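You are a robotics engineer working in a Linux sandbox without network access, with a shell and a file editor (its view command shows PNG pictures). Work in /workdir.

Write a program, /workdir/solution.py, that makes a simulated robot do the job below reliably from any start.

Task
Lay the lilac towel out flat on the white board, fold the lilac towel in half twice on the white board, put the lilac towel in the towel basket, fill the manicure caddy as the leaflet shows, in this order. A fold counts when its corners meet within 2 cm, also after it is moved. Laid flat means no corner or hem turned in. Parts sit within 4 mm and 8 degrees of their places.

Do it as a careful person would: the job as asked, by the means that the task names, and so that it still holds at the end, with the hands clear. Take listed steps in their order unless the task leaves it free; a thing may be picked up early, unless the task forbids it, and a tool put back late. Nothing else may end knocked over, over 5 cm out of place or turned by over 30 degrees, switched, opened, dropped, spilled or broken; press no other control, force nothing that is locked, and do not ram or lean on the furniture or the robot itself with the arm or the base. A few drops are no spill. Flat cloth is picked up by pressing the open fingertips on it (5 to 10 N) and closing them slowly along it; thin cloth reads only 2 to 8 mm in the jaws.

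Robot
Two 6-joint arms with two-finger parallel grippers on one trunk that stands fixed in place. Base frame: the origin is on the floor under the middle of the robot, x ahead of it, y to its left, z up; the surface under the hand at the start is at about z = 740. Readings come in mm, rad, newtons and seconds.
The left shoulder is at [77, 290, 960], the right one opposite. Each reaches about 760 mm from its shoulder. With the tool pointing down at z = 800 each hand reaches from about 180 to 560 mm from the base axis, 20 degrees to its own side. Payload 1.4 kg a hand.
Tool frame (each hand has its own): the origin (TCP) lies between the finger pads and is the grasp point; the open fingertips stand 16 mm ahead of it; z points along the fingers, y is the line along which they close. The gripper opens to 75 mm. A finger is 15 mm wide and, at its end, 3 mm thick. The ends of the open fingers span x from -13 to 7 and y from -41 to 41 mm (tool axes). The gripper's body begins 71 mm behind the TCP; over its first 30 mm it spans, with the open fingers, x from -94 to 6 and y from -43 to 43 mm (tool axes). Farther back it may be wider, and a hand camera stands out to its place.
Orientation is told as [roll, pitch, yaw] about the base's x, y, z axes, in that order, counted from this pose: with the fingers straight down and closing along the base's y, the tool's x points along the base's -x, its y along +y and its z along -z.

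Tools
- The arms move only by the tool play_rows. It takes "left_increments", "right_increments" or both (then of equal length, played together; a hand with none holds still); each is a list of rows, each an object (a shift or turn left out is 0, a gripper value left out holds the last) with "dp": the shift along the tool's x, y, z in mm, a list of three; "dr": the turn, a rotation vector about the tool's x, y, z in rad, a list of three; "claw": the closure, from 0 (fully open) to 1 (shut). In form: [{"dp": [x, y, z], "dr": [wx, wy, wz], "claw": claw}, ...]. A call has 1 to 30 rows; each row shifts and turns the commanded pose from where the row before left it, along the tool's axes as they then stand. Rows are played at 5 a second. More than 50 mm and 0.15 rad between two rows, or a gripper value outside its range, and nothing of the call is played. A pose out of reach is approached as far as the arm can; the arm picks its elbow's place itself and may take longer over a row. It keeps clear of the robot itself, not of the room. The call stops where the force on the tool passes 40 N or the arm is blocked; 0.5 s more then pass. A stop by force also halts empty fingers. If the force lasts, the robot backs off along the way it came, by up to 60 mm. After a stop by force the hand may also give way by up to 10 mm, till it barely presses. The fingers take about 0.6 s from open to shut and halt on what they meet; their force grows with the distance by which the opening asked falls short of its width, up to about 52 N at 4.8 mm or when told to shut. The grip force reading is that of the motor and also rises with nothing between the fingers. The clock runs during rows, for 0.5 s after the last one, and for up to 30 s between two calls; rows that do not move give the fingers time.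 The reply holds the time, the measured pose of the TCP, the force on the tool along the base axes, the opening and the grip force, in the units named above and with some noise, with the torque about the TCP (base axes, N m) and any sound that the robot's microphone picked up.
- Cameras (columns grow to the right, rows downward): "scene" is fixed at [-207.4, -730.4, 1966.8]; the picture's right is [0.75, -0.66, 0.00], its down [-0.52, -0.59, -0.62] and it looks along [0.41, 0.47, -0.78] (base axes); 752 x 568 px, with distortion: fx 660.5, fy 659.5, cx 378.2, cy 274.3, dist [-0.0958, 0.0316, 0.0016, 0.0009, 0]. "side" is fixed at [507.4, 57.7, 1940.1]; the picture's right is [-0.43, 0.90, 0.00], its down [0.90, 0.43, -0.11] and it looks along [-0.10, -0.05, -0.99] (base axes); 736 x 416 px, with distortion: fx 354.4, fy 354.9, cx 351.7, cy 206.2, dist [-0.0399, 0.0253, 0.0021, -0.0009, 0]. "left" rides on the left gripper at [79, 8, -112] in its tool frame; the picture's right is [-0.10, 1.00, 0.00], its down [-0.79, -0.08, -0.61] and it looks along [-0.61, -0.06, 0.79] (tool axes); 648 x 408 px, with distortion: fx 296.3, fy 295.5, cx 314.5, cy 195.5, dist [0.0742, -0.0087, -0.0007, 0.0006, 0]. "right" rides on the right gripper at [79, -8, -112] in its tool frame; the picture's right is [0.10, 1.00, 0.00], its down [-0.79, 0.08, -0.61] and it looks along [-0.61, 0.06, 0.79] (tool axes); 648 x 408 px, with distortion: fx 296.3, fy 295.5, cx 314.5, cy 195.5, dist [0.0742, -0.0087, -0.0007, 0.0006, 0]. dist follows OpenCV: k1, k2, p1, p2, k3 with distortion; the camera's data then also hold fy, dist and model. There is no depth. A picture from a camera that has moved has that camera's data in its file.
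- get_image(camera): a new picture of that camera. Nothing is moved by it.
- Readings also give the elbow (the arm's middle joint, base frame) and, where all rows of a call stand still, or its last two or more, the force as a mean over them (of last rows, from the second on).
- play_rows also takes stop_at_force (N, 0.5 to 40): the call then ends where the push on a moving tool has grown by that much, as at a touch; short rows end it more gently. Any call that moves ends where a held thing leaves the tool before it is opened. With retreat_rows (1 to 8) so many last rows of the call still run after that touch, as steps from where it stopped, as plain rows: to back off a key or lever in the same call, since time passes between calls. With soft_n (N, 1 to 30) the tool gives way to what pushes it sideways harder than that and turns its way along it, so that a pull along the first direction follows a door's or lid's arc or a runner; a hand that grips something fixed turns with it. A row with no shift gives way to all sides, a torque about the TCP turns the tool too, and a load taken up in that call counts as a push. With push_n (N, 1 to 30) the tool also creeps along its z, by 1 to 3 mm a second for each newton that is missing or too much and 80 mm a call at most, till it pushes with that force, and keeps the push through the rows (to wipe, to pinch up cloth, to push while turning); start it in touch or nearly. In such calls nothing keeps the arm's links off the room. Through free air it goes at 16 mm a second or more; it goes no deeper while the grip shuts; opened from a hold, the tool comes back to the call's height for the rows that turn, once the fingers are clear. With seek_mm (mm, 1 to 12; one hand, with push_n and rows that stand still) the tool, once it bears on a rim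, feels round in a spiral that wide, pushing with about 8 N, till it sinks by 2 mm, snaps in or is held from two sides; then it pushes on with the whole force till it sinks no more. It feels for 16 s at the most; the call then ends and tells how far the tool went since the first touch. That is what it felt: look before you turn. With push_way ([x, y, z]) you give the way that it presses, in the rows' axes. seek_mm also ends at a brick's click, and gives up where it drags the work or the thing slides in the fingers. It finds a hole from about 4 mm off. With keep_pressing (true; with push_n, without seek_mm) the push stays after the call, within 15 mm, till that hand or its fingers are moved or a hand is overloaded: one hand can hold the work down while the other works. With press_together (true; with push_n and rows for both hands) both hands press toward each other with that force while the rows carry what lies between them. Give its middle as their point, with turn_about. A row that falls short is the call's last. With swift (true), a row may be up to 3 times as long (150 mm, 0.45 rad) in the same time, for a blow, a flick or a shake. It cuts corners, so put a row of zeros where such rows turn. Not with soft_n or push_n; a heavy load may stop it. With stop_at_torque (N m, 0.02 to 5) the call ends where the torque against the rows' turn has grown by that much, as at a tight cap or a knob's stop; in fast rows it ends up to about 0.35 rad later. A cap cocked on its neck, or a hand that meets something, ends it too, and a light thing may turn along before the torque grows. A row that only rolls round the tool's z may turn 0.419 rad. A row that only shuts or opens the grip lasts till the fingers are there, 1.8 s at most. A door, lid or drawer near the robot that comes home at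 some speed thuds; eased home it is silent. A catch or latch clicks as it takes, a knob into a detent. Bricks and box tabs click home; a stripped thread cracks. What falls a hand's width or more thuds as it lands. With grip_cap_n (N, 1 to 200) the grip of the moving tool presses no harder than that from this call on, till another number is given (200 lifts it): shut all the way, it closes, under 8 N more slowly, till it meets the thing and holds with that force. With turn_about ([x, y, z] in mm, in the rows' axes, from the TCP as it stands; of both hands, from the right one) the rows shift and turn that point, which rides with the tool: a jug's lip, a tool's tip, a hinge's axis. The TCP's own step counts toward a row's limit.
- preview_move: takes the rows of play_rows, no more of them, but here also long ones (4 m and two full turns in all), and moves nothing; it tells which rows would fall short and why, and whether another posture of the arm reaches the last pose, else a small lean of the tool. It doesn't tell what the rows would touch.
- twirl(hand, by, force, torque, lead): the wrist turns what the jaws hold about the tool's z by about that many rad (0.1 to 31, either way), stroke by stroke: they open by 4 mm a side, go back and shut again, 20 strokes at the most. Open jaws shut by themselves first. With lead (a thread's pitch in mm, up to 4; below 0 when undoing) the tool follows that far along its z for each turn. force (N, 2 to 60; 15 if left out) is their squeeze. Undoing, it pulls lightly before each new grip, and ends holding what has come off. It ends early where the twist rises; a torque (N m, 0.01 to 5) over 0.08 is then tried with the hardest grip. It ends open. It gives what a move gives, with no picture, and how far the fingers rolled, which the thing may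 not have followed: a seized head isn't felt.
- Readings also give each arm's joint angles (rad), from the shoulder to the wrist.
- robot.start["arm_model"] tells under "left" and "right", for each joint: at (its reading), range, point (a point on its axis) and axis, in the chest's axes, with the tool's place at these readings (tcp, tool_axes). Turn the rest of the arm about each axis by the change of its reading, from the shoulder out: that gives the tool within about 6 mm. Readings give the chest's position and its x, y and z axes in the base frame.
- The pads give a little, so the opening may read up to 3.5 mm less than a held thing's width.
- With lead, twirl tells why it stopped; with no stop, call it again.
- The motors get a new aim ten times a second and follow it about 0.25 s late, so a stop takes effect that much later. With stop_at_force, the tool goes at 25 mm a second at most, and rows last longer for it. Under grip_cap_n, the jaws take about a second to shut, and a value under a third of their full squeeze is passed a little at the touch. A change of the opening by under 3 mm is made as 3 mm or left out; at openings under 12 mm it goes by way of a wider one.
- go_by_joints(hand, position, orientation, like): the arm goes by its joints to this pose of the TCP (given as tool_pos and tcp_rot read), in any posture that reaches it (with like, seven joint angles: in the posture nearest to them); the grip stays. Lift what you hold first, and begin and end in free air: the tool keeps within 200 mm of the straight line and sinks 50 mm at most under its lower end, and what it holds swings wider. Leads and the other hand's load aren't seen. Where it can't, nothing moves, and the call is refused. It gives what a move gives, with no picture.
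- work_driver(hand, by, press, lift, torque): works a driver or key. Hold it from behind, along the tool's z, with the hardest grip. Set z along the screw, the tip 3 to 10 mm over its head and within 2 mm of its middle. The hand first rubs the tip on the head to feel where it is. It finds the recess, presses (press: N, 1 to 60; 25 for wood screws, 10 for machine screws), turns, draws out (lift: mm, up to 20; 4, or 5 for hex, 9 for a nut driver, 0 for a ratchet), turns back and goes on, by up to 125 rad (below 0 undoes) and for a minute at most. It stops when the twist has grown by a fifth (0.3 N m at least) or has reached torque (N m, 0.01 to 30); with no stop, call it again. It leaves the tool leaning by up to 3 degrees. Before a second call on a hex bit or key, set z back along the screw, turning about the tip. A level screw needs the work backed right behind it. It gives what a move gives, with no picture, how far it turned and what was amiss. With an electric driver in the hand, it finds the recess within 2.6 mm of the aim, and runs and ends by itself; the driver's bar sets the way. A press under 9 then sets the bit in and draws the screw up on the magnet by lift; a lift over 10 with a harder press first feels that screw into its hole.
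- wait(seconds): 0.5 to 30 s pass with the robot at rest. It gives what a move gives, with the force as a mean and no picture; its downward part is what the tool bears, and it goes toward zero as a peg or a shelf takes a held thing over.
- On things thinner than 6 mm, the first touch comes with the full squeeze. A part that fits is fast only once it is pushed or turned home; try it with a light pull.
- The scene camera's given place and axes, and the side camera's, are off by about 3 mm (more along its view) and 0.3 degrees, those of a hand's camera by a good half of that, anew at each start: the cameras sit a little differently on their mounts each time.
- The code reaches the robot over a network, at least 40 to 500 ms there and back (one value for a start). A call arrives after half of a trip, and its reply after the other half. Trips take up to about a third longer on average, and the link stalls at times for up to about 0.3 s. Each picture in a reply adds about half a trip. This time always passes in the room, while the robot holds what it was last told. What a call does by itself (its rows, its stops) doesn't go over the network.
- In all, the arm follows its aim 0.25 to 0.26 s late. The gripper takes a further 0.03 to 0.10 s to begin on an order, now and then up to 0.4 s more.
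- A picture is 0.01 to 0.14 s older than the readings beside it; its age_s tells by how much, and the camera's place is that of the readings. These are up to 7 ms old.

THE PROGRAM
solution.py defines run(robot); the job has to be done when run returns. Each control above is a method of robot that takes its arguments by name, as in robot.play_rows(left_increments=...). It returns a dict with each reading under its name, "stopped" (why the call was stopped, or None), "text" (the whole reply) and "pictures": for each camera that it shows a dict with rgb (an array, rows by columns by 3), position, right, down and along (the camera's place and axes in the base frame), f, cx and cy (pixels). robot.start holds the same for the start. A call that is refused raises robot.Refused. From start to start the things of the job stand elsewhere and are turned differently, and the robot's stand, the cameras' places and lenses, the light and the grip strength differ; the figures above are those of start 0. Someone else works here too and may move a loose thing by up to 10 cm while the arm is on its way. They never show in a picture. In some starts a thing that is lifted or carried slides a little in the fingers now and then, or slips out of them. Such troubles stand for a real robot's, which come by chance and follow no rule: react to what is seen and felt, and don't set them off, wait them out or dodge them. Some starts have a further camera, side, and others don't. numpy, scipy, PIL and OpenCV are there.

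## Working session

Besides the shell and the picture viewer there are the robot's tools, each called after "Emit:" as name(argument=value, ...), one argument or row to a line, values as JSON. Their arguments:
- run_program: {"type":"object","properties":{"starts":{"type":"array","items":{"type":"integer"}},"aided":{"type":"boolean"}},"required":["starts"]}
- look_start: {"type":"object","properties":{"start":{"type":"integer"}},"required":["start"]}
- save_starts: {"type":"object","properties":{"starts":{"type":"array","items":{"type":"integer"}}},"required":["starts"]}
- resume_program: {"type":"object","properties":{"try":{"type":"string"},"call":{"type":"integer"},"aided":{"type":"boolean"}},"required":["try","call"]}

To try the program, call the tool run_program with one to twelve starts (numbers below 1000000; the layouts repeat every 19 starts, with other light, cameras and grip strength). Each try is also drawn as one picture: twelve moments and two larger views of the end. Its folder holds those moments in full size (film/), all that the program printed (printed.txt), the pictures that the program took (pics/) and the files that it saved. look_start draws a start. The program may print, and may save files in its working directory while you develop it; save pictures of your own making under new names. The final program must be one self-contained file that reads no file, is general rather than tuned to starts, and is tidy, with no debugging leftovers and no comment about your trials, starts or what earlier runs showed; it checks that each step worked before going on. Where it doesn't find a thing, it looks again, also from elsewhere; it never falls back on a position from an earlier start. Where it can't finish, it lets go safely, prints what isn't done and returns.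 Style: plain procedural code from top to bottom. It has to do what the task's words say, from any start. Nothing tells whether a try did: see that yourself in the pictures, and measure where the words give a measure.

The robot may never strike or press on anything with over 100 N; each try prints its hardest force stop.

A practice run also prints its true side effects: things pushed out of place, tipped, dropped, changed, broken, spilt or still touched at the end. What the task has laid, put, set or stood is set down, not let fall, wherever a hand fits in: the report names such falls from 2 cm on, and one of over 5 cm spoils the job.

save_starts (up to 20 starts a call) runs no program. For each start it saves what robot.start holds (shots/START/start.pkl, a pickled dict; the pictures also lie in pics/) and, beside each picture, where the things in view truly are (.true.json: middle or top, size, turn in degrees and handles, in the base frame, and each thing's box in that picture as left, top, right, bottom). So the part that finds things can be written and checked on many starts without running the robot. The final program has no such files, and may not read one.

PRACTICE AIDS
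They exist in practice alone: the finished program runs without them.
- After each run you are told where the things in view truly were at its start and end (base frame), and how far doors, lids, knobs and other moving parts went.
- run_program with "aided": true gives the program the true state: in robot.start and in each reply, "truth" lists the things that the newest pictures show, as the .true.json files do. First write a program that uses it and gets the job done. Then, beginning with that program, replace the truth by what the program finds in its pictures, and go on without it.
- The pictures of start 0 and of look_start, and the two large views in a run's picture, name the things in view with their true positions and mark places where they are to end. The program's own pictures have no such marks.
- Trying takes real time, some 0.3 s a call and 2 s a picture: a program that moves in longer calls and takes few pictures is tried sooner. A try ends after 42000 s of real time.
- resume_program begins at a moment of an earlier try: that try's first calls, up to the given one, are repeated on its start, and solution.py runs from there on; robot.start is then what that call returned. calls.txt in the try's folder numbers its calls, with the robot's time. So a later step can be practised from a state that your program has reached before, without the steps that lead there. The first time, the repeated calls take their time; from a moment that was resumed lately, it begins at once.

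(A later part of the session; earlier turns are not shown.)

Emit:
run_program(
  starts=[76,77,79,80,82,83,84,85,86,91,93,94],
  aided=true,
)

```text
start 76: the program ran to its end; ended at 420 s after 173 calls; force stops 0; side effects: none; picture: runs/015_start76/film.png
truly, at the start (base frame, mm): lilac towel middle [522.0, -68.0, 763.0], its own corners [[450.0, 14.0, 748.0], [434.0, -114.0, 748.0], [596.0, -112.0, 748.0], [537.0, 18.0, 748.0]], 31% lying open; white board top [480.0, -68.0, 744.0], turned -91.0 degrees; towel basket top [441.0, -447.0, 745.0], turned -94.0 degrees; manicure caddy middle [568.0, 299.0, 753.0], turned -86.0 degrees; base coat bottle middle [343.0, 276.0, 780.0], turned -90.0 degrees; red lacquer bottle middle [323.0, 384.0, 780.0], turned 168.0 degrees; plum lacquer bottle middle [291.0, 256.0, 776.0], turned -20.0 degrees; top coat bottle middle [390.0, 433.0, 776.0], turned 117.0 degrees; remover bottle middle [414.0, 230.0, 789.0], turned -90.0 degrees; cuticle oil bottle middle [397.0, 367.0, 785.0], turned 113.0 degrees; hand cream pot middle [414.0, 305.0, 771.0], turned -90.0 degrees; white board middle [480.0, -68.0, 742.0], turned -91.0 degrees; bottle tray middle [380.0, 305.0, 744.0], turned -90.0 degrees; towel basket middle [441.0, -447.0, 762.0], turned -94.0 degrees
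truly, at the end (base frame, mm): lilac towel middle [457.0, -407.0, 761.0], its own corners [[348.0, -434.0, 754.0], [343.0, -431.0, 748.0], [444.0, -523.0, 751.0], [367.0, -447.0, 770.0]], 29% lying open; white board top [480.0, -67.0, 744.0], turned -91.0 degrees; towel basket top [441.0, -447.0, 745.0], turned -94.0 degrees; manicure caddy middle [568.0, 299.0, 753.0], turned -86.0 degrees; base coat bottle middle [343.0, 276.0, 780.0], turned -90.0 degrees; red lacquer bottle middle [323.0, 384.0, 780.0], turned 168.0 degrees; plum lacquer bottle middle [291.0, 256.0, 776.0], turned -20.0 degrees; top coat bottle middle [390.0, 433.0, 776.0], turned 117.0 degrees; remover bottle middle [414.0, 230.0, 789.0], turned -90.0 degrees; cuticle oil bottle middle [397.0, 367.0, 785.0], turned 113.0 degrees; hand cream pot middle [414.0, 305.0, 771.0], turned -90.0 degrees; bottle tray middle [380.0, 305.0, 744.0], turned -90.0 degrees; towel basket middle [441.0, -447.0, 762.0], turned -94.0 degrees

start 77: the program ran to its end; ended at 460 s after 193 calls; force stops 0; side effects: none; picture: runs/015_start77/film.png
truly, at the start (base frame, mm): lilac towel middle [448.0, -27.0, 763.0], its own corners [[374.0, 53.0, 748.0], [361.0, -75.0, 748.0], [522.0, -69.0, 748.0], [461.0, 60.0, 748.0]], 31% lying open; white board top [405.0, -27.0, 744.0], turned -90.0 degrees; towel basket top [371.0, -391.0, 745.0], turned -92.0 degrees; manicure caddy middle [530.0, 380.0, 753.0], turned -172.0 degrees; base coat bottle middle [293.0, 326.0, 780.0], turned -90.0 degrees; red lacquer bottle middle [293.0, 440.0, 780.0], turned -90.0 degrees; plum lacquer bottle middle [293.0, 269.0, 780.0], turned -90.0 degrees; top coat bottle middle [241.0, 402.0,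 776.0], turned 34.0 degrees; remover bottle middle [364.0, 280.0, 789.0], turned -90.0 degrees; cuticle oil bottle middle [342.0, 447.0, 785.0], turned 130.0 degrees; hand cream pot middle [364.0, 355.0, 771.0], turned -90.0 degrees; white board middle [405.0, -27.0, 742.0], turned -90.0 degrees; bottle tray middle [330.0, 355.0, 744.0], turned -90.0 degrees; towel basket middle [371.0, -391.0, 762.0], turned -92.0 degrees
truly, at the end (base frame, mm): lilac towel middle [445.0, -4.0, 752.0], its own corners [[279.0, -17.0, 748.0], [505.0, -213.0, 748.0], [347.0, 3.0, 757.0], [422.0, 87.0, 748.0]], 55% lying open; white board top [405.0, -27.0, 744.0], turned -90.0 degrees; manicure caddy middle [530.0, 380.0, 753.0], turned -172.0 degrees; base coat bottle middle [293.0, 326.0, 780.0], turned -90.0 degrees; red lacquer bottle middle [293.0, 440.0, 780.0], turned -90.0 degrees; plum lacquer bottle middle [293.0, 269.0, 780.0], turned -90.0 degrees; top coat bottle middle [241.0, 402.0, 776.0], turned 34.0 degrees; remover bottle middle [364.0, 280.0, 789.0], turned -90.0 degrees; cuticle oil bottle middle [342.0, 447.0, 785.0], turned 130.0 degrees; hand cream pot middle [364.0, 355.0, 771.0], turned -90.0 degrees; white board middle [405.0, -27.0, 742.0], turned -90.0 degrees; towel basket middle [371.0, -391.0, 762.0], turned -92.0 degrees; bottle tray middle [330.0, 355.0, 744.0], turned -90.0 degrees; manicure leaflet middle [793.0, 224.0, 873.0], turned -86.0 degrees

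start 79: the program ran to its end; ended at 435 s after 183 calls; force stops 0; side effects: none; picture: runs/015_start79/film.png
truly, at the start (base frame, mm): lilac towel middle [573.0, -79.0, 763.0], its own corners [[499.0, 2.0, 748.0], [486.0, -127.0, 748.0], [648.0, -121.0, 748.0], [586.0, 8.0, 748.0]], 31% lying open; white board top [531.0, -79.0, 744.0], turned -90.0 degrees; towel basket top [483.0, -445.0, 745.0], turned -94.0 degrees; manicure caddy middle [627.0, 321.0, 753.0], turned -83.0 degrees; base coat bottle middle [393.0, 276.0, 780.0], turned -90.0 degrees; red lacquer bottle middle [382.0, 378.0, 780.0], turned 76.0 degrees; plum lacquer bottle middle [393.0, 219.0, 780.0], turned -90.0 degrees; top coat bottle middle [341.0, 229.0, 776.0], turned -116.0 degrees; remover bottle middle [464.0, 230.0, 789.0], turned -90.0 degrees; cuticle oil bottle middle [464.0, 380.0, 785.0], turned -90.0 degrees; hand cream pot middle [455.0, 301.0, 771.0], turned -100.0 degrees; bottle tray middle [430.0, 305.0, 744.0], turned -90.0 degrees; white board middle [531.0, -79.0, 742.0], turned -90.0 degrees; towel basket middle [483.0, -445.0, 762.0], turned -94.0 degrees
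truly, at the end (base frame, mm): lilac towel middle [513.0, -437.0, 761.0], its own corners [[397.0, -461.0, 753.0], [406.0, -454.0, 748.0], [488.0, -535.0, 749.0], [408.0, -465.0, 763.0]], 27% lying open; white board top [531.0, -79.0, 744.0], turned -90.0 degrees; towel basket top [483.0, -445.0, 745.0], turned -94.0 degrees; manicure caddy middle [627.0, 321.0, 753.0], turned -83.0 degrees; base coat bottle middle [393.0, 276.0, 780.0], turned -90.0 degrees; red lacquer bottle middle [382.0, 378.0, 780.0], turned 76.0 degrees; plum lacquer bottle middle [393.0, 219.0, 780.0], turned -90.0 degrees; top coat bottle middle [341.0, 229.0, 776.0], turned -116.0 degrees; remover bottle middle [464.0, 230.0, 789.0], turned -90.0 degrees; cuticle oil bottle middle [464.0, 380.0, 785.0], turned -90.0 degrees; hand cream pot middle [455.0, 301.0, 771.0], turned -100.0 degrees; bottle tray middle [430.0, 305.0, 744.0], turned -90.0 degrees; towel basket middle [483.0, -445.0, 762.0], turned -94.0 degrees

start 80: the program ran to its end; ended at 532 s after 212 calls; force stops 0; side effects: none; picture: runs/015_start80/film.png
truly, at the start (base frame, mm): lilac towel middle [429.0, 81.0, 763.0], its own corners [[354.0, 160.0, 748.0], [344.0, 32.0, 748.0], [505.0, 41.0, 748.0], [441.0, 168.0, 748.0]], 31% lying open; white board top [387.0, 80.0, 744.0], turned -89.0 degrees; towel basket top [334.0, -305.0, 745.0], turned -86.0 degrees; manicure caddy middle [436.0, 485.0, 753.0], turned 89.0 degrees; base coat bottle middle [243.0, 426.0, 780.0], turned -90.0 degrees; red lacquer bottle middle [229.0, 583.0, 776.0], turned -81.0 degrees; plum lacquer bottle middle [243.0, 369.0, 780.0], turned -90.0 degrees; top coat bottle middle [269.0, 516.0, 780.0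], turned 107.0 degrees; remover bottle middle [314.0, 380.0, 789.0], turned -90.0 degrees; cuticle oil bottle middle [314.0, 530.0, 785.0], turned -90.0 degrees; hand cream pot middle [327.0, 445.0, 771.0], turned 149.0 degrees; bottle tray middle [280.0, 455.0, 744.0], turned -90.0 degrees; white board middle [387.0, 80.0, 742.0], turned -89.0 degrees; towel basket middle [334.0, -305.0, 762.0], turned -86.0 degrees
truly, at the end (base frame, mm): lilac towel middle [440.0, 101.0, 752.0], its own corners [[542.0, -94.0, 748.0], [543.0, 268.0, 753.0], [510.0, 241.0, 766.0], [275.0, -19.0, 748.0]], 73% lying open; white board top [387.0, 80.0, 744.0], turned -89.0 degrees; towel basket top [334.0, -305.0, 745.0], turned -86.0 degrees; manicure caddy middle [436.0, 485.0, 753.0], turned 89.0 degrees; base coat bottle middle [243.0, 426.0, 780.0], turned -90.0 degrees; red lacquer bottle middle [229.0, 583.0, 776.0], turned -81.0 degrees; plum lacquer bottle middle [243.0, 369.0, 780.0], turned -90.0 degrees; top coat bottle middle [269.0, 516.0, 780.0], turned 107.0 degrees; remover bottle middle [314.0, 380.0, 789.0], turned -90.0 degrees; cuticle oil bottle middle [314.0, 530.0, 785.0], turned -90.0 degrees; hand cream pot middle [327.0, 445.0, 771.0], turned 149.0 degrees; white board middle [387.0, 80.0, 742.0], turned -89.0 degrees; manicure leaflet middle [716.0, 424.0, 873.0], turned -88.0 degrees; towel basket middle [334.0, -305.0, 762.0], turned -86.0 degrees; bottle tray middle [280.0, 455.0, 744.0], turned -90.0 degrees

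start 82: the program ran to its end; ended at 462 s after 192 calls; force stops 0; side effects: none; picture: runs/015_start82/film.png
truly, at the start (base frame, mm): lilac towel middle [410.0, -21.0, 763.0], its own corners [[335.0, 58.0, 748.0], [325.0, -70.0, 748.0], [486.0, -61.0, 748.0], [422.0, 66.0, 748.0]], 31% lying open; white board top [368.0, -22.0, 744.0], turned -89.0 degrees; towel basket top [343.0, -398.0, 745.0], turned -89.0 degrees; manicure caddy middle [499.0, 412.0, 753.0], turned -91.0 degrees; base coat bottle middle [243.0, 326.0, 780.0], turned -90.0 degrees; red lacquer bottle middle [243.0, 440.0, 780.0], turned -90.0 degrees; plum lacquer bottle middle [243.0, 269.0, 780.0], turned -90.0 degrees; top coat bottle middle [243.0, 383.0, 780.0], turned -90.0 degrees; remover bottle middle [314.0, 280.0, 789.0], turned -90.0 degrees; cuticle oil bottle middle [314.0, 430.0, 785.0], turned -90.0 degrees; hand cream pot middle [314.0, 355.0, 771.0], turned -90.0 degrees; white board middle [368.0, -22.0, 742.0], turned -89.0 degrees; bottle tray middle [280.0, 355.0, 744.0], turned -90.0 degrees; towel basket middle [343.0, -398.0, 762.0], turned -89.0 degrees; manicure leaflet middle [690.0, 248.0, 873.0], turned -88.0 degrees
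truly, at the end (base frame, mm): lilac towel middle [399.0, -21.0, 748.0], its own corners [[531.0, 167.0, 748.0], [542.0, -199.0, 754.0], [267.0, -204.0, 748.0], [260.0, 161.0, 748.0]], 100% lying open; white board top [368.0, -22.0, 744.0], turned -89.0 degrees; towel basket top [343.0, -398.0, 745.0], turned -89.0 degrees; manicure caddy middle [499.0, 412.0, 753.0], turned -91.0 degrees; base coat bottle middle [243.0, 326.0, 780.0], turned -90.0 degrees; red lacquer bottle middle [243.0, 440.0, 780.0], turned -90.0 degrees; plum lacquer bottle middle [243.0, 269.0, 780.0], turned -90.0 degrees; top coat bottle middle [243.0, 383.0, 780.0], turned -90.0 degrees; remover bottle middle [314.0, 280.0, 789.0], turned -90.0 degrees; cuticle oil bottle middle [314.0, 430.0, 785.0], turned -90.0 degrees; hand cream pot middle [314.0, 355.0, 771.0], turned -90.0 degrees; manicure leaflet middle [690.0, 248.0, 873.0], turned -88.0 degrees; white board middle [368.0, -22.0, 742.0], turned -89.0 degrees; towel basket middle [343.0, -398.0, 762.0], turned -89.0 degrees; bottle tray middle [280.0, 355.0, 744.0], turned -90.0 degrees

start 83: the program ran to its end; ended at 453 s after 199 calls; force stops 0; side effects: none; picture: runs/015_start83/film.png
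truly, at the start (base frame, mm): lilac towel middle [507.0, 34.0, 763.0], its own corners [[433.0, 114.0, 748.0], [421.0, -14.0, 748.0], [582.0, -8.0, 748.0], [520.0, 121.0, 748.0]], 31% lying open; white board top [465.0, 34.0, 744.0], turned -90.0 degrees; towel basket top [429.0, -352.0, 745.0], turned -96.0 degrees; manicure caddy middle [569.0, 476.0, 753.0], turned -65.0 degrees; base coat bottle middle [305.0, 278.0, 776.0], turned -97.0 degrees; red lacquer bottle middle [289.0, 498.0, 776.0], turned 81.0 degrees; plum lacquer bottle middle [343.0, 319.0, 780.0], turned -90.0 degrees; top coat bottle middle [343.0, 433.0, 780.0], turned -90.0 degrees; remover bottle middle [414.0, 330.0, 789.0], turned -90.0 degrees; cuticle oil bottle middle [414.0, 480.0, 785.0], turned -90.0 degrees; hand cream pot middle [427.0, 419.0, 771.0], turned -23.0 degrees; bottle tray middle [381.0, 405.0, 744.0], turned -90.0 degrees; white board middle [465.0, 34.0, 742.0], turned -90.0 degrees; towel basket middle [429.0, -352.0, 762.0], turned -96.0 degrees
truly, at the end (base frame, mm): lilac towel middle [444.0, 34.0, 748.0], its own corners [[579.0, -150.0, 748.0], [580.0, 200.0, 760.0], [313.0, 221.0, 748.0], [303.0, -136.0, 748.0]], 97% lying open; white board top [465.0, 34.0, 744.0], turned -90.0 degrees; towel basket top [429.0, -352.0, 745.0], turned -96.0 degrees; manicure caddy middle [569.0, 476.0, 753.0], turned -65.0 degrees; base coat bottle middle [305.0, 278.0, 776.0], turned -97.0 degrees; red lacquer bottle middle [289.0, 498.0, 776.0], turned 81.0 degrees; plum lacquer bottle middle [343.0, 319.0, 780.0], turned -90.0 degrees; top coat bottle middle [343.0, 433.0, 780.0], turned -90.0 degrees; remover bottle middle [414.0, 330.0, 789.0], turned -90.0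 degrees; cuticle oil bottle middle [414.0, 480.0, 785.0], turned -90.0 degrees; hand cream pot middle [427.0, 419.0, 771.0], turned -23.0 degrees; white board middle [465.0, 34.0, 742.0], turned -90.0 degrees; bottle tray middle [381.0, 405.0, 744.0], turned -90.0 degrees; towel basket middle [429.0, -352.0, 762.0], turned -96.0 degrees

start 84: the program ran to its end; ended at 446 s after 169 calls; force stops 0; side effects: none; picture: runs/015_start84/film.png
truly, at the start (base frame, mm): lilac towel middle [522.0, 90.0, 763.0], its own corners [[449.0, 170.0, 748.0], [436.0, 42.0, 748.0], [597.0, 48.0, 748.0], [536.0, 176.0, 748.0]], 31% lying open; white board top [480.0, 90.0, 744.0], turned -90.0 degrees; towel basket top [437.0, -302.0, 745.0], turned -92.0 degrees; manicure caddy middle [592.0, 502.0, 753.0], turned -106.0 degrees; base coat bottle middle [290.0, 343.0, 776.0], turned 102.0 degrees; red lacquer bottle middle [354.0, 532.0, 780.0], turned -163.0 degrees; plum lacquer bottle middle [332.0, 370.0, 780.0], turned -93.0 degrees; top coat bottle middle [343.0, 483.0, 780.0], turned -90.0 degrees; remover bottle middle [414.0, 380.0, 789.0], turned -90.0 degrees; cuticle oil bottle middle [414.0, 530.0, 785.0], turned -90.0 degrees; hand cream pot middle [414.0, 455.0, 771.0], turned -90.0 degrees; white board middle [480.0, 90.0, 742.0], turned -90.0 degrees; bottle tray middle [380.0, 455.0, 744.0], turned -90.0 degrees; towel basket middle [437.0, -302.0, 762.0], turned -92.0 degrees
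truly, at the end (base frame, mm): lilac towel middle [564.0, 202.0, 765.0], its own corners [[555.0, 133.0, 748.0], [572.0, 265.0, 748.0], [578.0, 255.0, 748.0], [529.0, 131.0, 748.0]], 28% lying open; white board top [480.0, 90.0, 744.0], turned -90.0 degrees; towel basket top [437.0, -302.0, 745.0], turned -92.0 degrees; manicure caddy middle [592.0, 502.0, 753.0], turned -106.0 degrees; base coat bottle middle [290.0, 343.0, 776.0], turned 102.0 degrees; red lacquer bottle middle [354.0, 532.0, 780.0], turned -163.0 degrees; plum lacquer bottle middle [332.0, 370.0, 780.0], turned -93.0 degrees; top coat bottle middle [343.0, 483.0, 780.0], turned -90.0 degrees; remover bottle middle [414.0, 380.0, 789.0], turned -90.0 degrees; cuticle oil bottle middle [414.0, 530.0, 785.0], turned -90.0 degrees; hand cream pot middle [414.0, 455.0, 771.0], turned -90.0 degrees; manicure leaflet middle [835.0, 355.0, 873.0], turned -87.0 degrees; white board middle [480.0, 90.0, 742.0], turned -90.0 degrees; bottle tray middle [380.0, 455.0, 744.0], turned -90.0 degrees; manifold bar middle [609.0, 460.0, 495.0], turned -90.0 degrees; towel basket middle [437.0, -302.0, 762.0], turned -92.0 degrees

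start 85: the program ran to its end; ended at 519 s after 200 calls; force stops 0; side effects: none; picture: runs/015_start85/film.png
truly, at the start (base frame, mm): lilac towel middle [411.0, 32.0, 763.0], its own corners [[336.0, 110.0, 748.0], [326.0, -18.0, 748.0], [487.0, -8.0, 748.0], [422.0, 119.0, 748.0]], 31% lying open; white board top [369.0, 31.0, 744.0], turned -88.0 degrees; towel basket top [331.0, -347.0, 745.0], turned -86.0 degrees; manicure caddy middle [484.0, 443.0, 753.0], turned -84.0 degrees; base coat bottle middle [191.0, 385.0, 776.0], turned -140.0 degrees; red lacquer bottle middle [269.0, 534.0, 776.0], turned 61.0 degrees; plum lacquer bottle middle [243.0, 319.0, 780.0], turned -90.0 degrees; top coat bottle middle [261.0, 465.0, 780.0], turned -42.0 degrees; remover bottle middle [314.0, 330.0, 789.0], turned -90.0 degrees; cuticle oil bottle middle [314.0, 480.0, 785.0], turned -90.0 degrees; hand cream pot middle [314.0, 405.0, 771.0], turned -90.0 degrees; white board middle [369.0, 31.0, 742.0], turned -88.0 degrees; bottle tray middle [280.0, 405.0, 744.0], turned -90.0 degrees; towel basket middle [331.0, -347.0, 762.0], turned -86.0 degrees; manicure leaflet middle [715.0, 289.0, 873.0], turned -93.0 degrees
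truly, at the end (base frame, mm): lilac towel middle [411.0, 37.0, 751.0], its own corners [[549.0, 197.0, 758.0], [549.0, -104.0, 753.0], [276.0, -140.0, 751.0], [389.0, 73.0, 748.0]], 76% lying open; white board top [369.0, 31.0, 744.0], turned -88.0 degrees; towel basket top [331.0, -347.0, 745.0], turned -86.0 degrees; manicure caddy middle [484.0, 443.0, 753.0], turned -84.0 degrees; base coat bottle middle [191.0, 385.0, 776.0], turned -140.0 degrees; red lacquer bottle middle [269.0, 534.0, 776.0], turned 61.0 degrees; plum lacquer bottle middle [243.0, 319.0, 780.0], turned -90.0 degrees; top coat bottle middle [261.0, 465.0, 780.0], turned -42.0 degrees; remover bottle middle [314.0, 330.0, 789.0], turned -90.0 degrees; cuticle oil bottle middle [314.0, 480.0, 785.0], turned -90.0 degrees; hand cream pot middle [314.0, 405.0, 771.0], turned -90.0 degrees; white board middle [369.0, 31.0, 742.0], turned -88.0 degrees; manicure leaflet middle [715.0, 289.0, 873.0], turned -93.0 degrees; towel basket middle [331.0, -347.0, 762.0], turned -86.0 degrees; bottle tray middle [280.0, 405.0, 744.0], turned -90.0 degrees

start 86: the program ran to its end; ended at 458 s after 168 calls; force stops 0; side effects: none; picture: runs/015_start86/film.png
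truly, at the start (base frame, mm): lilac towel middle [418.0, -63.0, 763.0], its own corners [[352.0, 23.0, 748.0], [328.0, -103.0, 748.0], [489.0, -111.0, 748.0], [439.0, 23.0, 748.0]], 32% lying open; white board top [376.0, -59.0, 744.0], turned -95.0 degrees; towel basket top [350.0, -435.0, 745.0], turned -90.0 degrees; manicure caddy middle [506.0, 326.0, 753.0], turned -100.0 degrees; base coat bottle middle [191.0, 377.0, 776.0], turned -135.0 degrees; red lacquer bottle middle [226.0, 290.0, 780.0], turned 101.0 degrees; plum lacquer bottle middle [243.0, 219.0, 780.0], turned -90.0 degrees; top coat bottle middle [250.0, 369.0, 780.0], turned -110.0 degrees; remover bottle middle [314.0, 230.0, 789.0], turned -90.0 degrees; cuticle oil bottle middle [305.0, 397.0, 785.0], turned -64.0 degrees; hand cream pot middle [314.0, 305.0, 771.0], turned -90.0 degrees; white board middle [376.0, -59.0, 742.0], turned -95.0 degrees; bottle tray middle [280.0, 305.0, 744.0], turned -90.0 degrees; towel basket middle [350.0, -435.0, 762.0], turned -90.0 degrees
truly, at the end (base frame, mm): lilac towel middle [432.0, -41.0, 748.0], its own corners [[252.0, 107.0, 748.0], [609.0, 74.0, 743.0], [599.0, -193.0, 743.0], [263.0, -165.0, 753.0]], 93% lying open; white board top [376.0, -59.0, 744.0], turned -95.0 degrees; towel basket top [350.0, -435.0, 745.0], turned -90.0 degrees; manicure caddy middle [506.0, 326.0, 753.0], turned -100.0 degrees; base coat bottle middle [191.0, 377.0, 776.0], turned -135.0 degrees; red lacquer bottle middle [226.0, 290.0, 780.0], turned 101.0 degrees; plum lacquer bottle middle [243.0, 219.0, 780.0], turned -90.0 degrees; top coat bottle middle [250.0, 369.0, 780.0], turned -110.0 degrees; remover bottle middle [314.0, 230.0, 789.0],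 turned -90.0 degrees; cuticle oil bottle middle [305.0, 397.0, 785.0], turned -64.0 degrees; hand cream pot middle [314.0, 305.0, 771.0], turned -90.0 degrees; white board middle [376.0, -59.0, 742.0], turned -95.0 degrees; bottle tray middle [280.0, 305.0, 744.0], turned -90.0 degrees; towel basket middle [350.0, -435.0, 762.0], turned -90.0 degrees; manicure leaflet middle [738.0, 205.0, 873.0], turned -88.0 degrees

start 91: the program ran to its end; ended at 460 s after 194 calls; force stops 0; side effects: none; picture: runs/015_start91/film.png
truly, at the start (base frame, mm): lilac towel middle [569.0, 2.0, 763.0], its own corners [[496.0, 82.0, 748.0], [483.0, -46.0, 748.0], [644.0, -41.0, 748.0], [583.0, 88.0, 748.0]], 31% lying open; white board top [527.0, 2.0, 744.0], turned -90.0 degrees; towel basket top [499.0, -406.0, 745.0], turned -89.0 degrees; manicure caddy middle [628.0, 373.0, 753.0], turned -80.0 degrees; base coat bottle middle [393.0, 326.0, 780.0], turned -90.0 degrees; red lacquer bottle middle [393.0, 440.0, 780.0], turned -90.0 degrees; plum lacquer bottle middle [393.0, 269.0, 780.0], turned -90.0 degrees; top coat bottle middle [388.0, 396.0, 780.0], turned -118.0 degrees; remover bottle middle [464.0, 280.0, 789.0], turned -90.0 degrees; cuticle oil bottle middle [482.0, 447.0, 785.0], turned 5.0 degrees; hand cream pot middle [464.0, 355.0, 771.0], turned -90.0 degrees; bottle tray middle [430.0, 355.0, 744.0], turned -90.0 degrees; white board middle [527.0, 2.0, 742.0], turned -90.0 degrees
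truly, at the end (base frame, mm): lilac towel middle [552.0, -10.0, 750.0], its own corners [[630.0, 207.0, 748.0], [508.0, -112.0, 761.0], [527.0, -230.0, 748.0], [382.0, 101.0, 748.0]], 74% lying open; white board top [527.0, 2.0, 744.0], turned -90.0 degrees; towel basket top [499.0, -406.0, 745.0], turned -89.0 degrees; manicure caddy middle [628.0, 373.0, 753.0], turned -80.0 degrees; base coat bottle middle [393.0, 326.0, 780.0], turned -90.0 degrees; red lacquer bottle middle [393.0, 440.0, 780.0], turned -90.0 degrees; plum lacquer bottle middle [393.0, 269.0, 780.0], turned -90.0 degrees; top coat bottle middle [388.0, 396.0, 780.0], turned -118.0 degrees; remover bottle middle [464.0, 280.0, 789.0], turned -90.0 degrees; cuticle oil bottle middle [482.0, 447.0, 785.0], turned 5.0 degrees; hand cream pot middle [464.0, 355.0, 771.0], turned -90.0 degrees; white board middle [527.0, 2.0, 742.0], turned -90.0 degrees; towel basket middle [499.0, -406.0, 762.0], turned -89.0 degrees; bottle tray middle [430.0, 355.0, 744.0], turned -90.0 degrees; manicure leaflet middle [880.0, 306.0, 873.0], turned -88.0 degrees; manifold bar middle [659.0, 360.0, 495.0], turned -90.0 degrees

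start 93: the program ran to its end; ended at 398 s after 166 calls; force stops 0; side effects: none; picture: runs/015_start93/film.png
truly, at the start (base frame, mm): lilac towel middle [423.0, 78.0, 763.0], its own corners [[347.0, 156.0, 748.0], [338.0, 28.0, 748.0], [499.0, 39.0, 748.0], [433.0, 165.0, 748.0]], 31% lying open; white board top [381.0, 77.0, 744.0], turned -88.0 degrees; towel basket top [344.0, -292.0, 745.0], turned -91.0 degrees; manicure caddy middle [491.0, 519.0, 753.0], turned 77.0 degrees; base coat bottle middle [190.0, 430.0, 776.0], turned -9.0 degrees; red lacquer bottle middle [283.0, 524.0, 780.0], turned -107.0 degrees; plum lacquer bottle middle [243.0, 369.0, 780.0], turned -90.0 degrees; top coat bottle middle [246.0, 414.0, 780.0], turned 105.0 degrees; remover bottle middle [314.0, 380.0, 789.0], turned -90.0 degrees; cuticle oil bottle middle [335.0, 526.0, 785.0], turned -24.0 degrees; hand cream pot middle [314.0, 455.0, 771.0], turned -90.0 degrees; bottle tray middle [280.0, 455.0, 744.0], turned -90.0 degrees; white board middle [381.0, 77.0, 742.0], turned -88.0 degrees; towel basket middle [344.0, -292.0, 762.0], turned -91.0 degrees; manicure leaflet middle [738.0, 398.0, 873.0], turned -81.0 degrees
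truly, at the end (base frame, mm): lilac towel middle [343.0, -282.0, 761.0], its own corners [[252.0, -332.0, 765.0], [249.0, -325.0, 754.0], [263.0, -333.0, 748.0], [261.0, -330.0, 774.0]], 26% lying open; white board top [381.0, 77.0, 744.0], turned -88.0 degrees; towel basket top [344.0, -292.0, 745.0], turned -91.0 degrees; manicure caddy middle [491.0, 519.0, 753.0], turned 77.0 degrees; base coat bottle middle [190.0, 430.0, 776.0], turned -9.0 degrees; red lacquer bottle middle [283.0, 524.0, 780.0], turned -107.0 degrees; plum lacquer bottle middle [243.0, 369.0, 780.0], turned -90.0 degrees; top coat bottle middle [246.0, 414.0, 780.0], turned 105.0 degrees; remover bottle middle [314.0, 380.0, 789.0], turned -90.0 degrees; cuticle oil bottle middle [335.0, 526.0, 785.0], turned -24.0 degrees; hand cream pot middle [314.0, 455.0, 771.0], turned -90.0 degrees; bottle tray middle [280.0, 455.0, 744.0], turned -90.0 degrees; white board middle [381.0, 77.0, 742.0], turned -88.0 degrees; towel basket middle [344.0, -292.0, 762.0], turned -91.0 degrees

start 94: the program ran to its end; ended at 443 s after 177 calls; force stops 0; side effects: none; picture: runs/015_start94/film.png
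truly, at the start (base frame, mm): lilac towel middle [522.0, 23.0, 763.0], its own corners [[450.0, 105.0, 748.0], [435.0, -23.0, 748.0], [596.0, -20.0, 748.0], [537.0, 110.0, 748.0]], 31% lying open; white board top [480.0, 24.0, 744.0], turned -91.0 degrees; towel basket top [443.0, -355.0, 745.0], turned -91.0 degrees; manicure caddy middle [584.0, 400.0, 753.0], turned -87.0 degrees; base coat bottle middle [360.0, 492.0, 780.0], turned 61.0 degrees; red lacquer bottle middle [292.0, 290.0, 776.0], turned 139.0 degrees; plum lacquer bottle middle [290.0, 406.0, 776.0], turned 152.0 degrees; top coat bottle middle [343.0, 433.0, 780.0], turned -90.0 degrees; remover bottle middle [353.0, 367.0, 789.0], turned 94.0 degrees; cuticle oil bottle middle [414.0, 480.0, 785.0], turned -90.0 degrees; hand cream pot middle [414.0, 405.0, 771.0], turned -90.0 degrees; bottle tray middle [380.0, 405.0, 744.0], turned -90.0 degrees; white board middle [480.0, 24.0, 742.0], turned -91.0 degrees; towel basket middle [443.0, -355.0, 762.0], turned -91.0 degrees
truly, at the end (base frame, mm): lilac towel middle [500.0, 68.0, 758.0], its own corners [[572.0, 226.0, 748.0], [398.0, -43.0, 754.0], [411.0, -90.0, 752.0], [570.0, 87.0, 748.0]], 42% lying open; white board top [480.0, 24.0, 744.0], turned -91.0 degrees; towel basket top [443.0, -355.0, 745.0], turned -91.0 degrees; manicure caddy middle [584.0, 400.0, 753.0], turned -87.0 degrees; base coat bottle middle [360.0, 492.0, 780.0], turned 61.0 degrees; red lacquer bottle middle [292.0, 290.0, 776.0], turned 139.0 degrees; plum lacquer bottle middle [290.0, 406.0, 776.0], turned 152.0 degrees; top coat bottle middle [343.0, 433.0, 780.0], turned -90.0 degrees; remover bottle middle [353.0, 367.0, 789.0], turned 94.0 degrees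; cuticle oil bottle middle [414.0, 480.0, 785.0], turned -90.0 degrees; hand cream pot middle [414.0, 405.0, 771.0], turned -90.0 degrees; manicure leaflet middle [815.0, 266.0, 873.0], turned -86.0 degrees; white board middle [480.0, 24.0, 742.0], turned -91.0 degrees; bottle tray middle [380.0, 405.0, 744.0], turned -90.0 degrees
```

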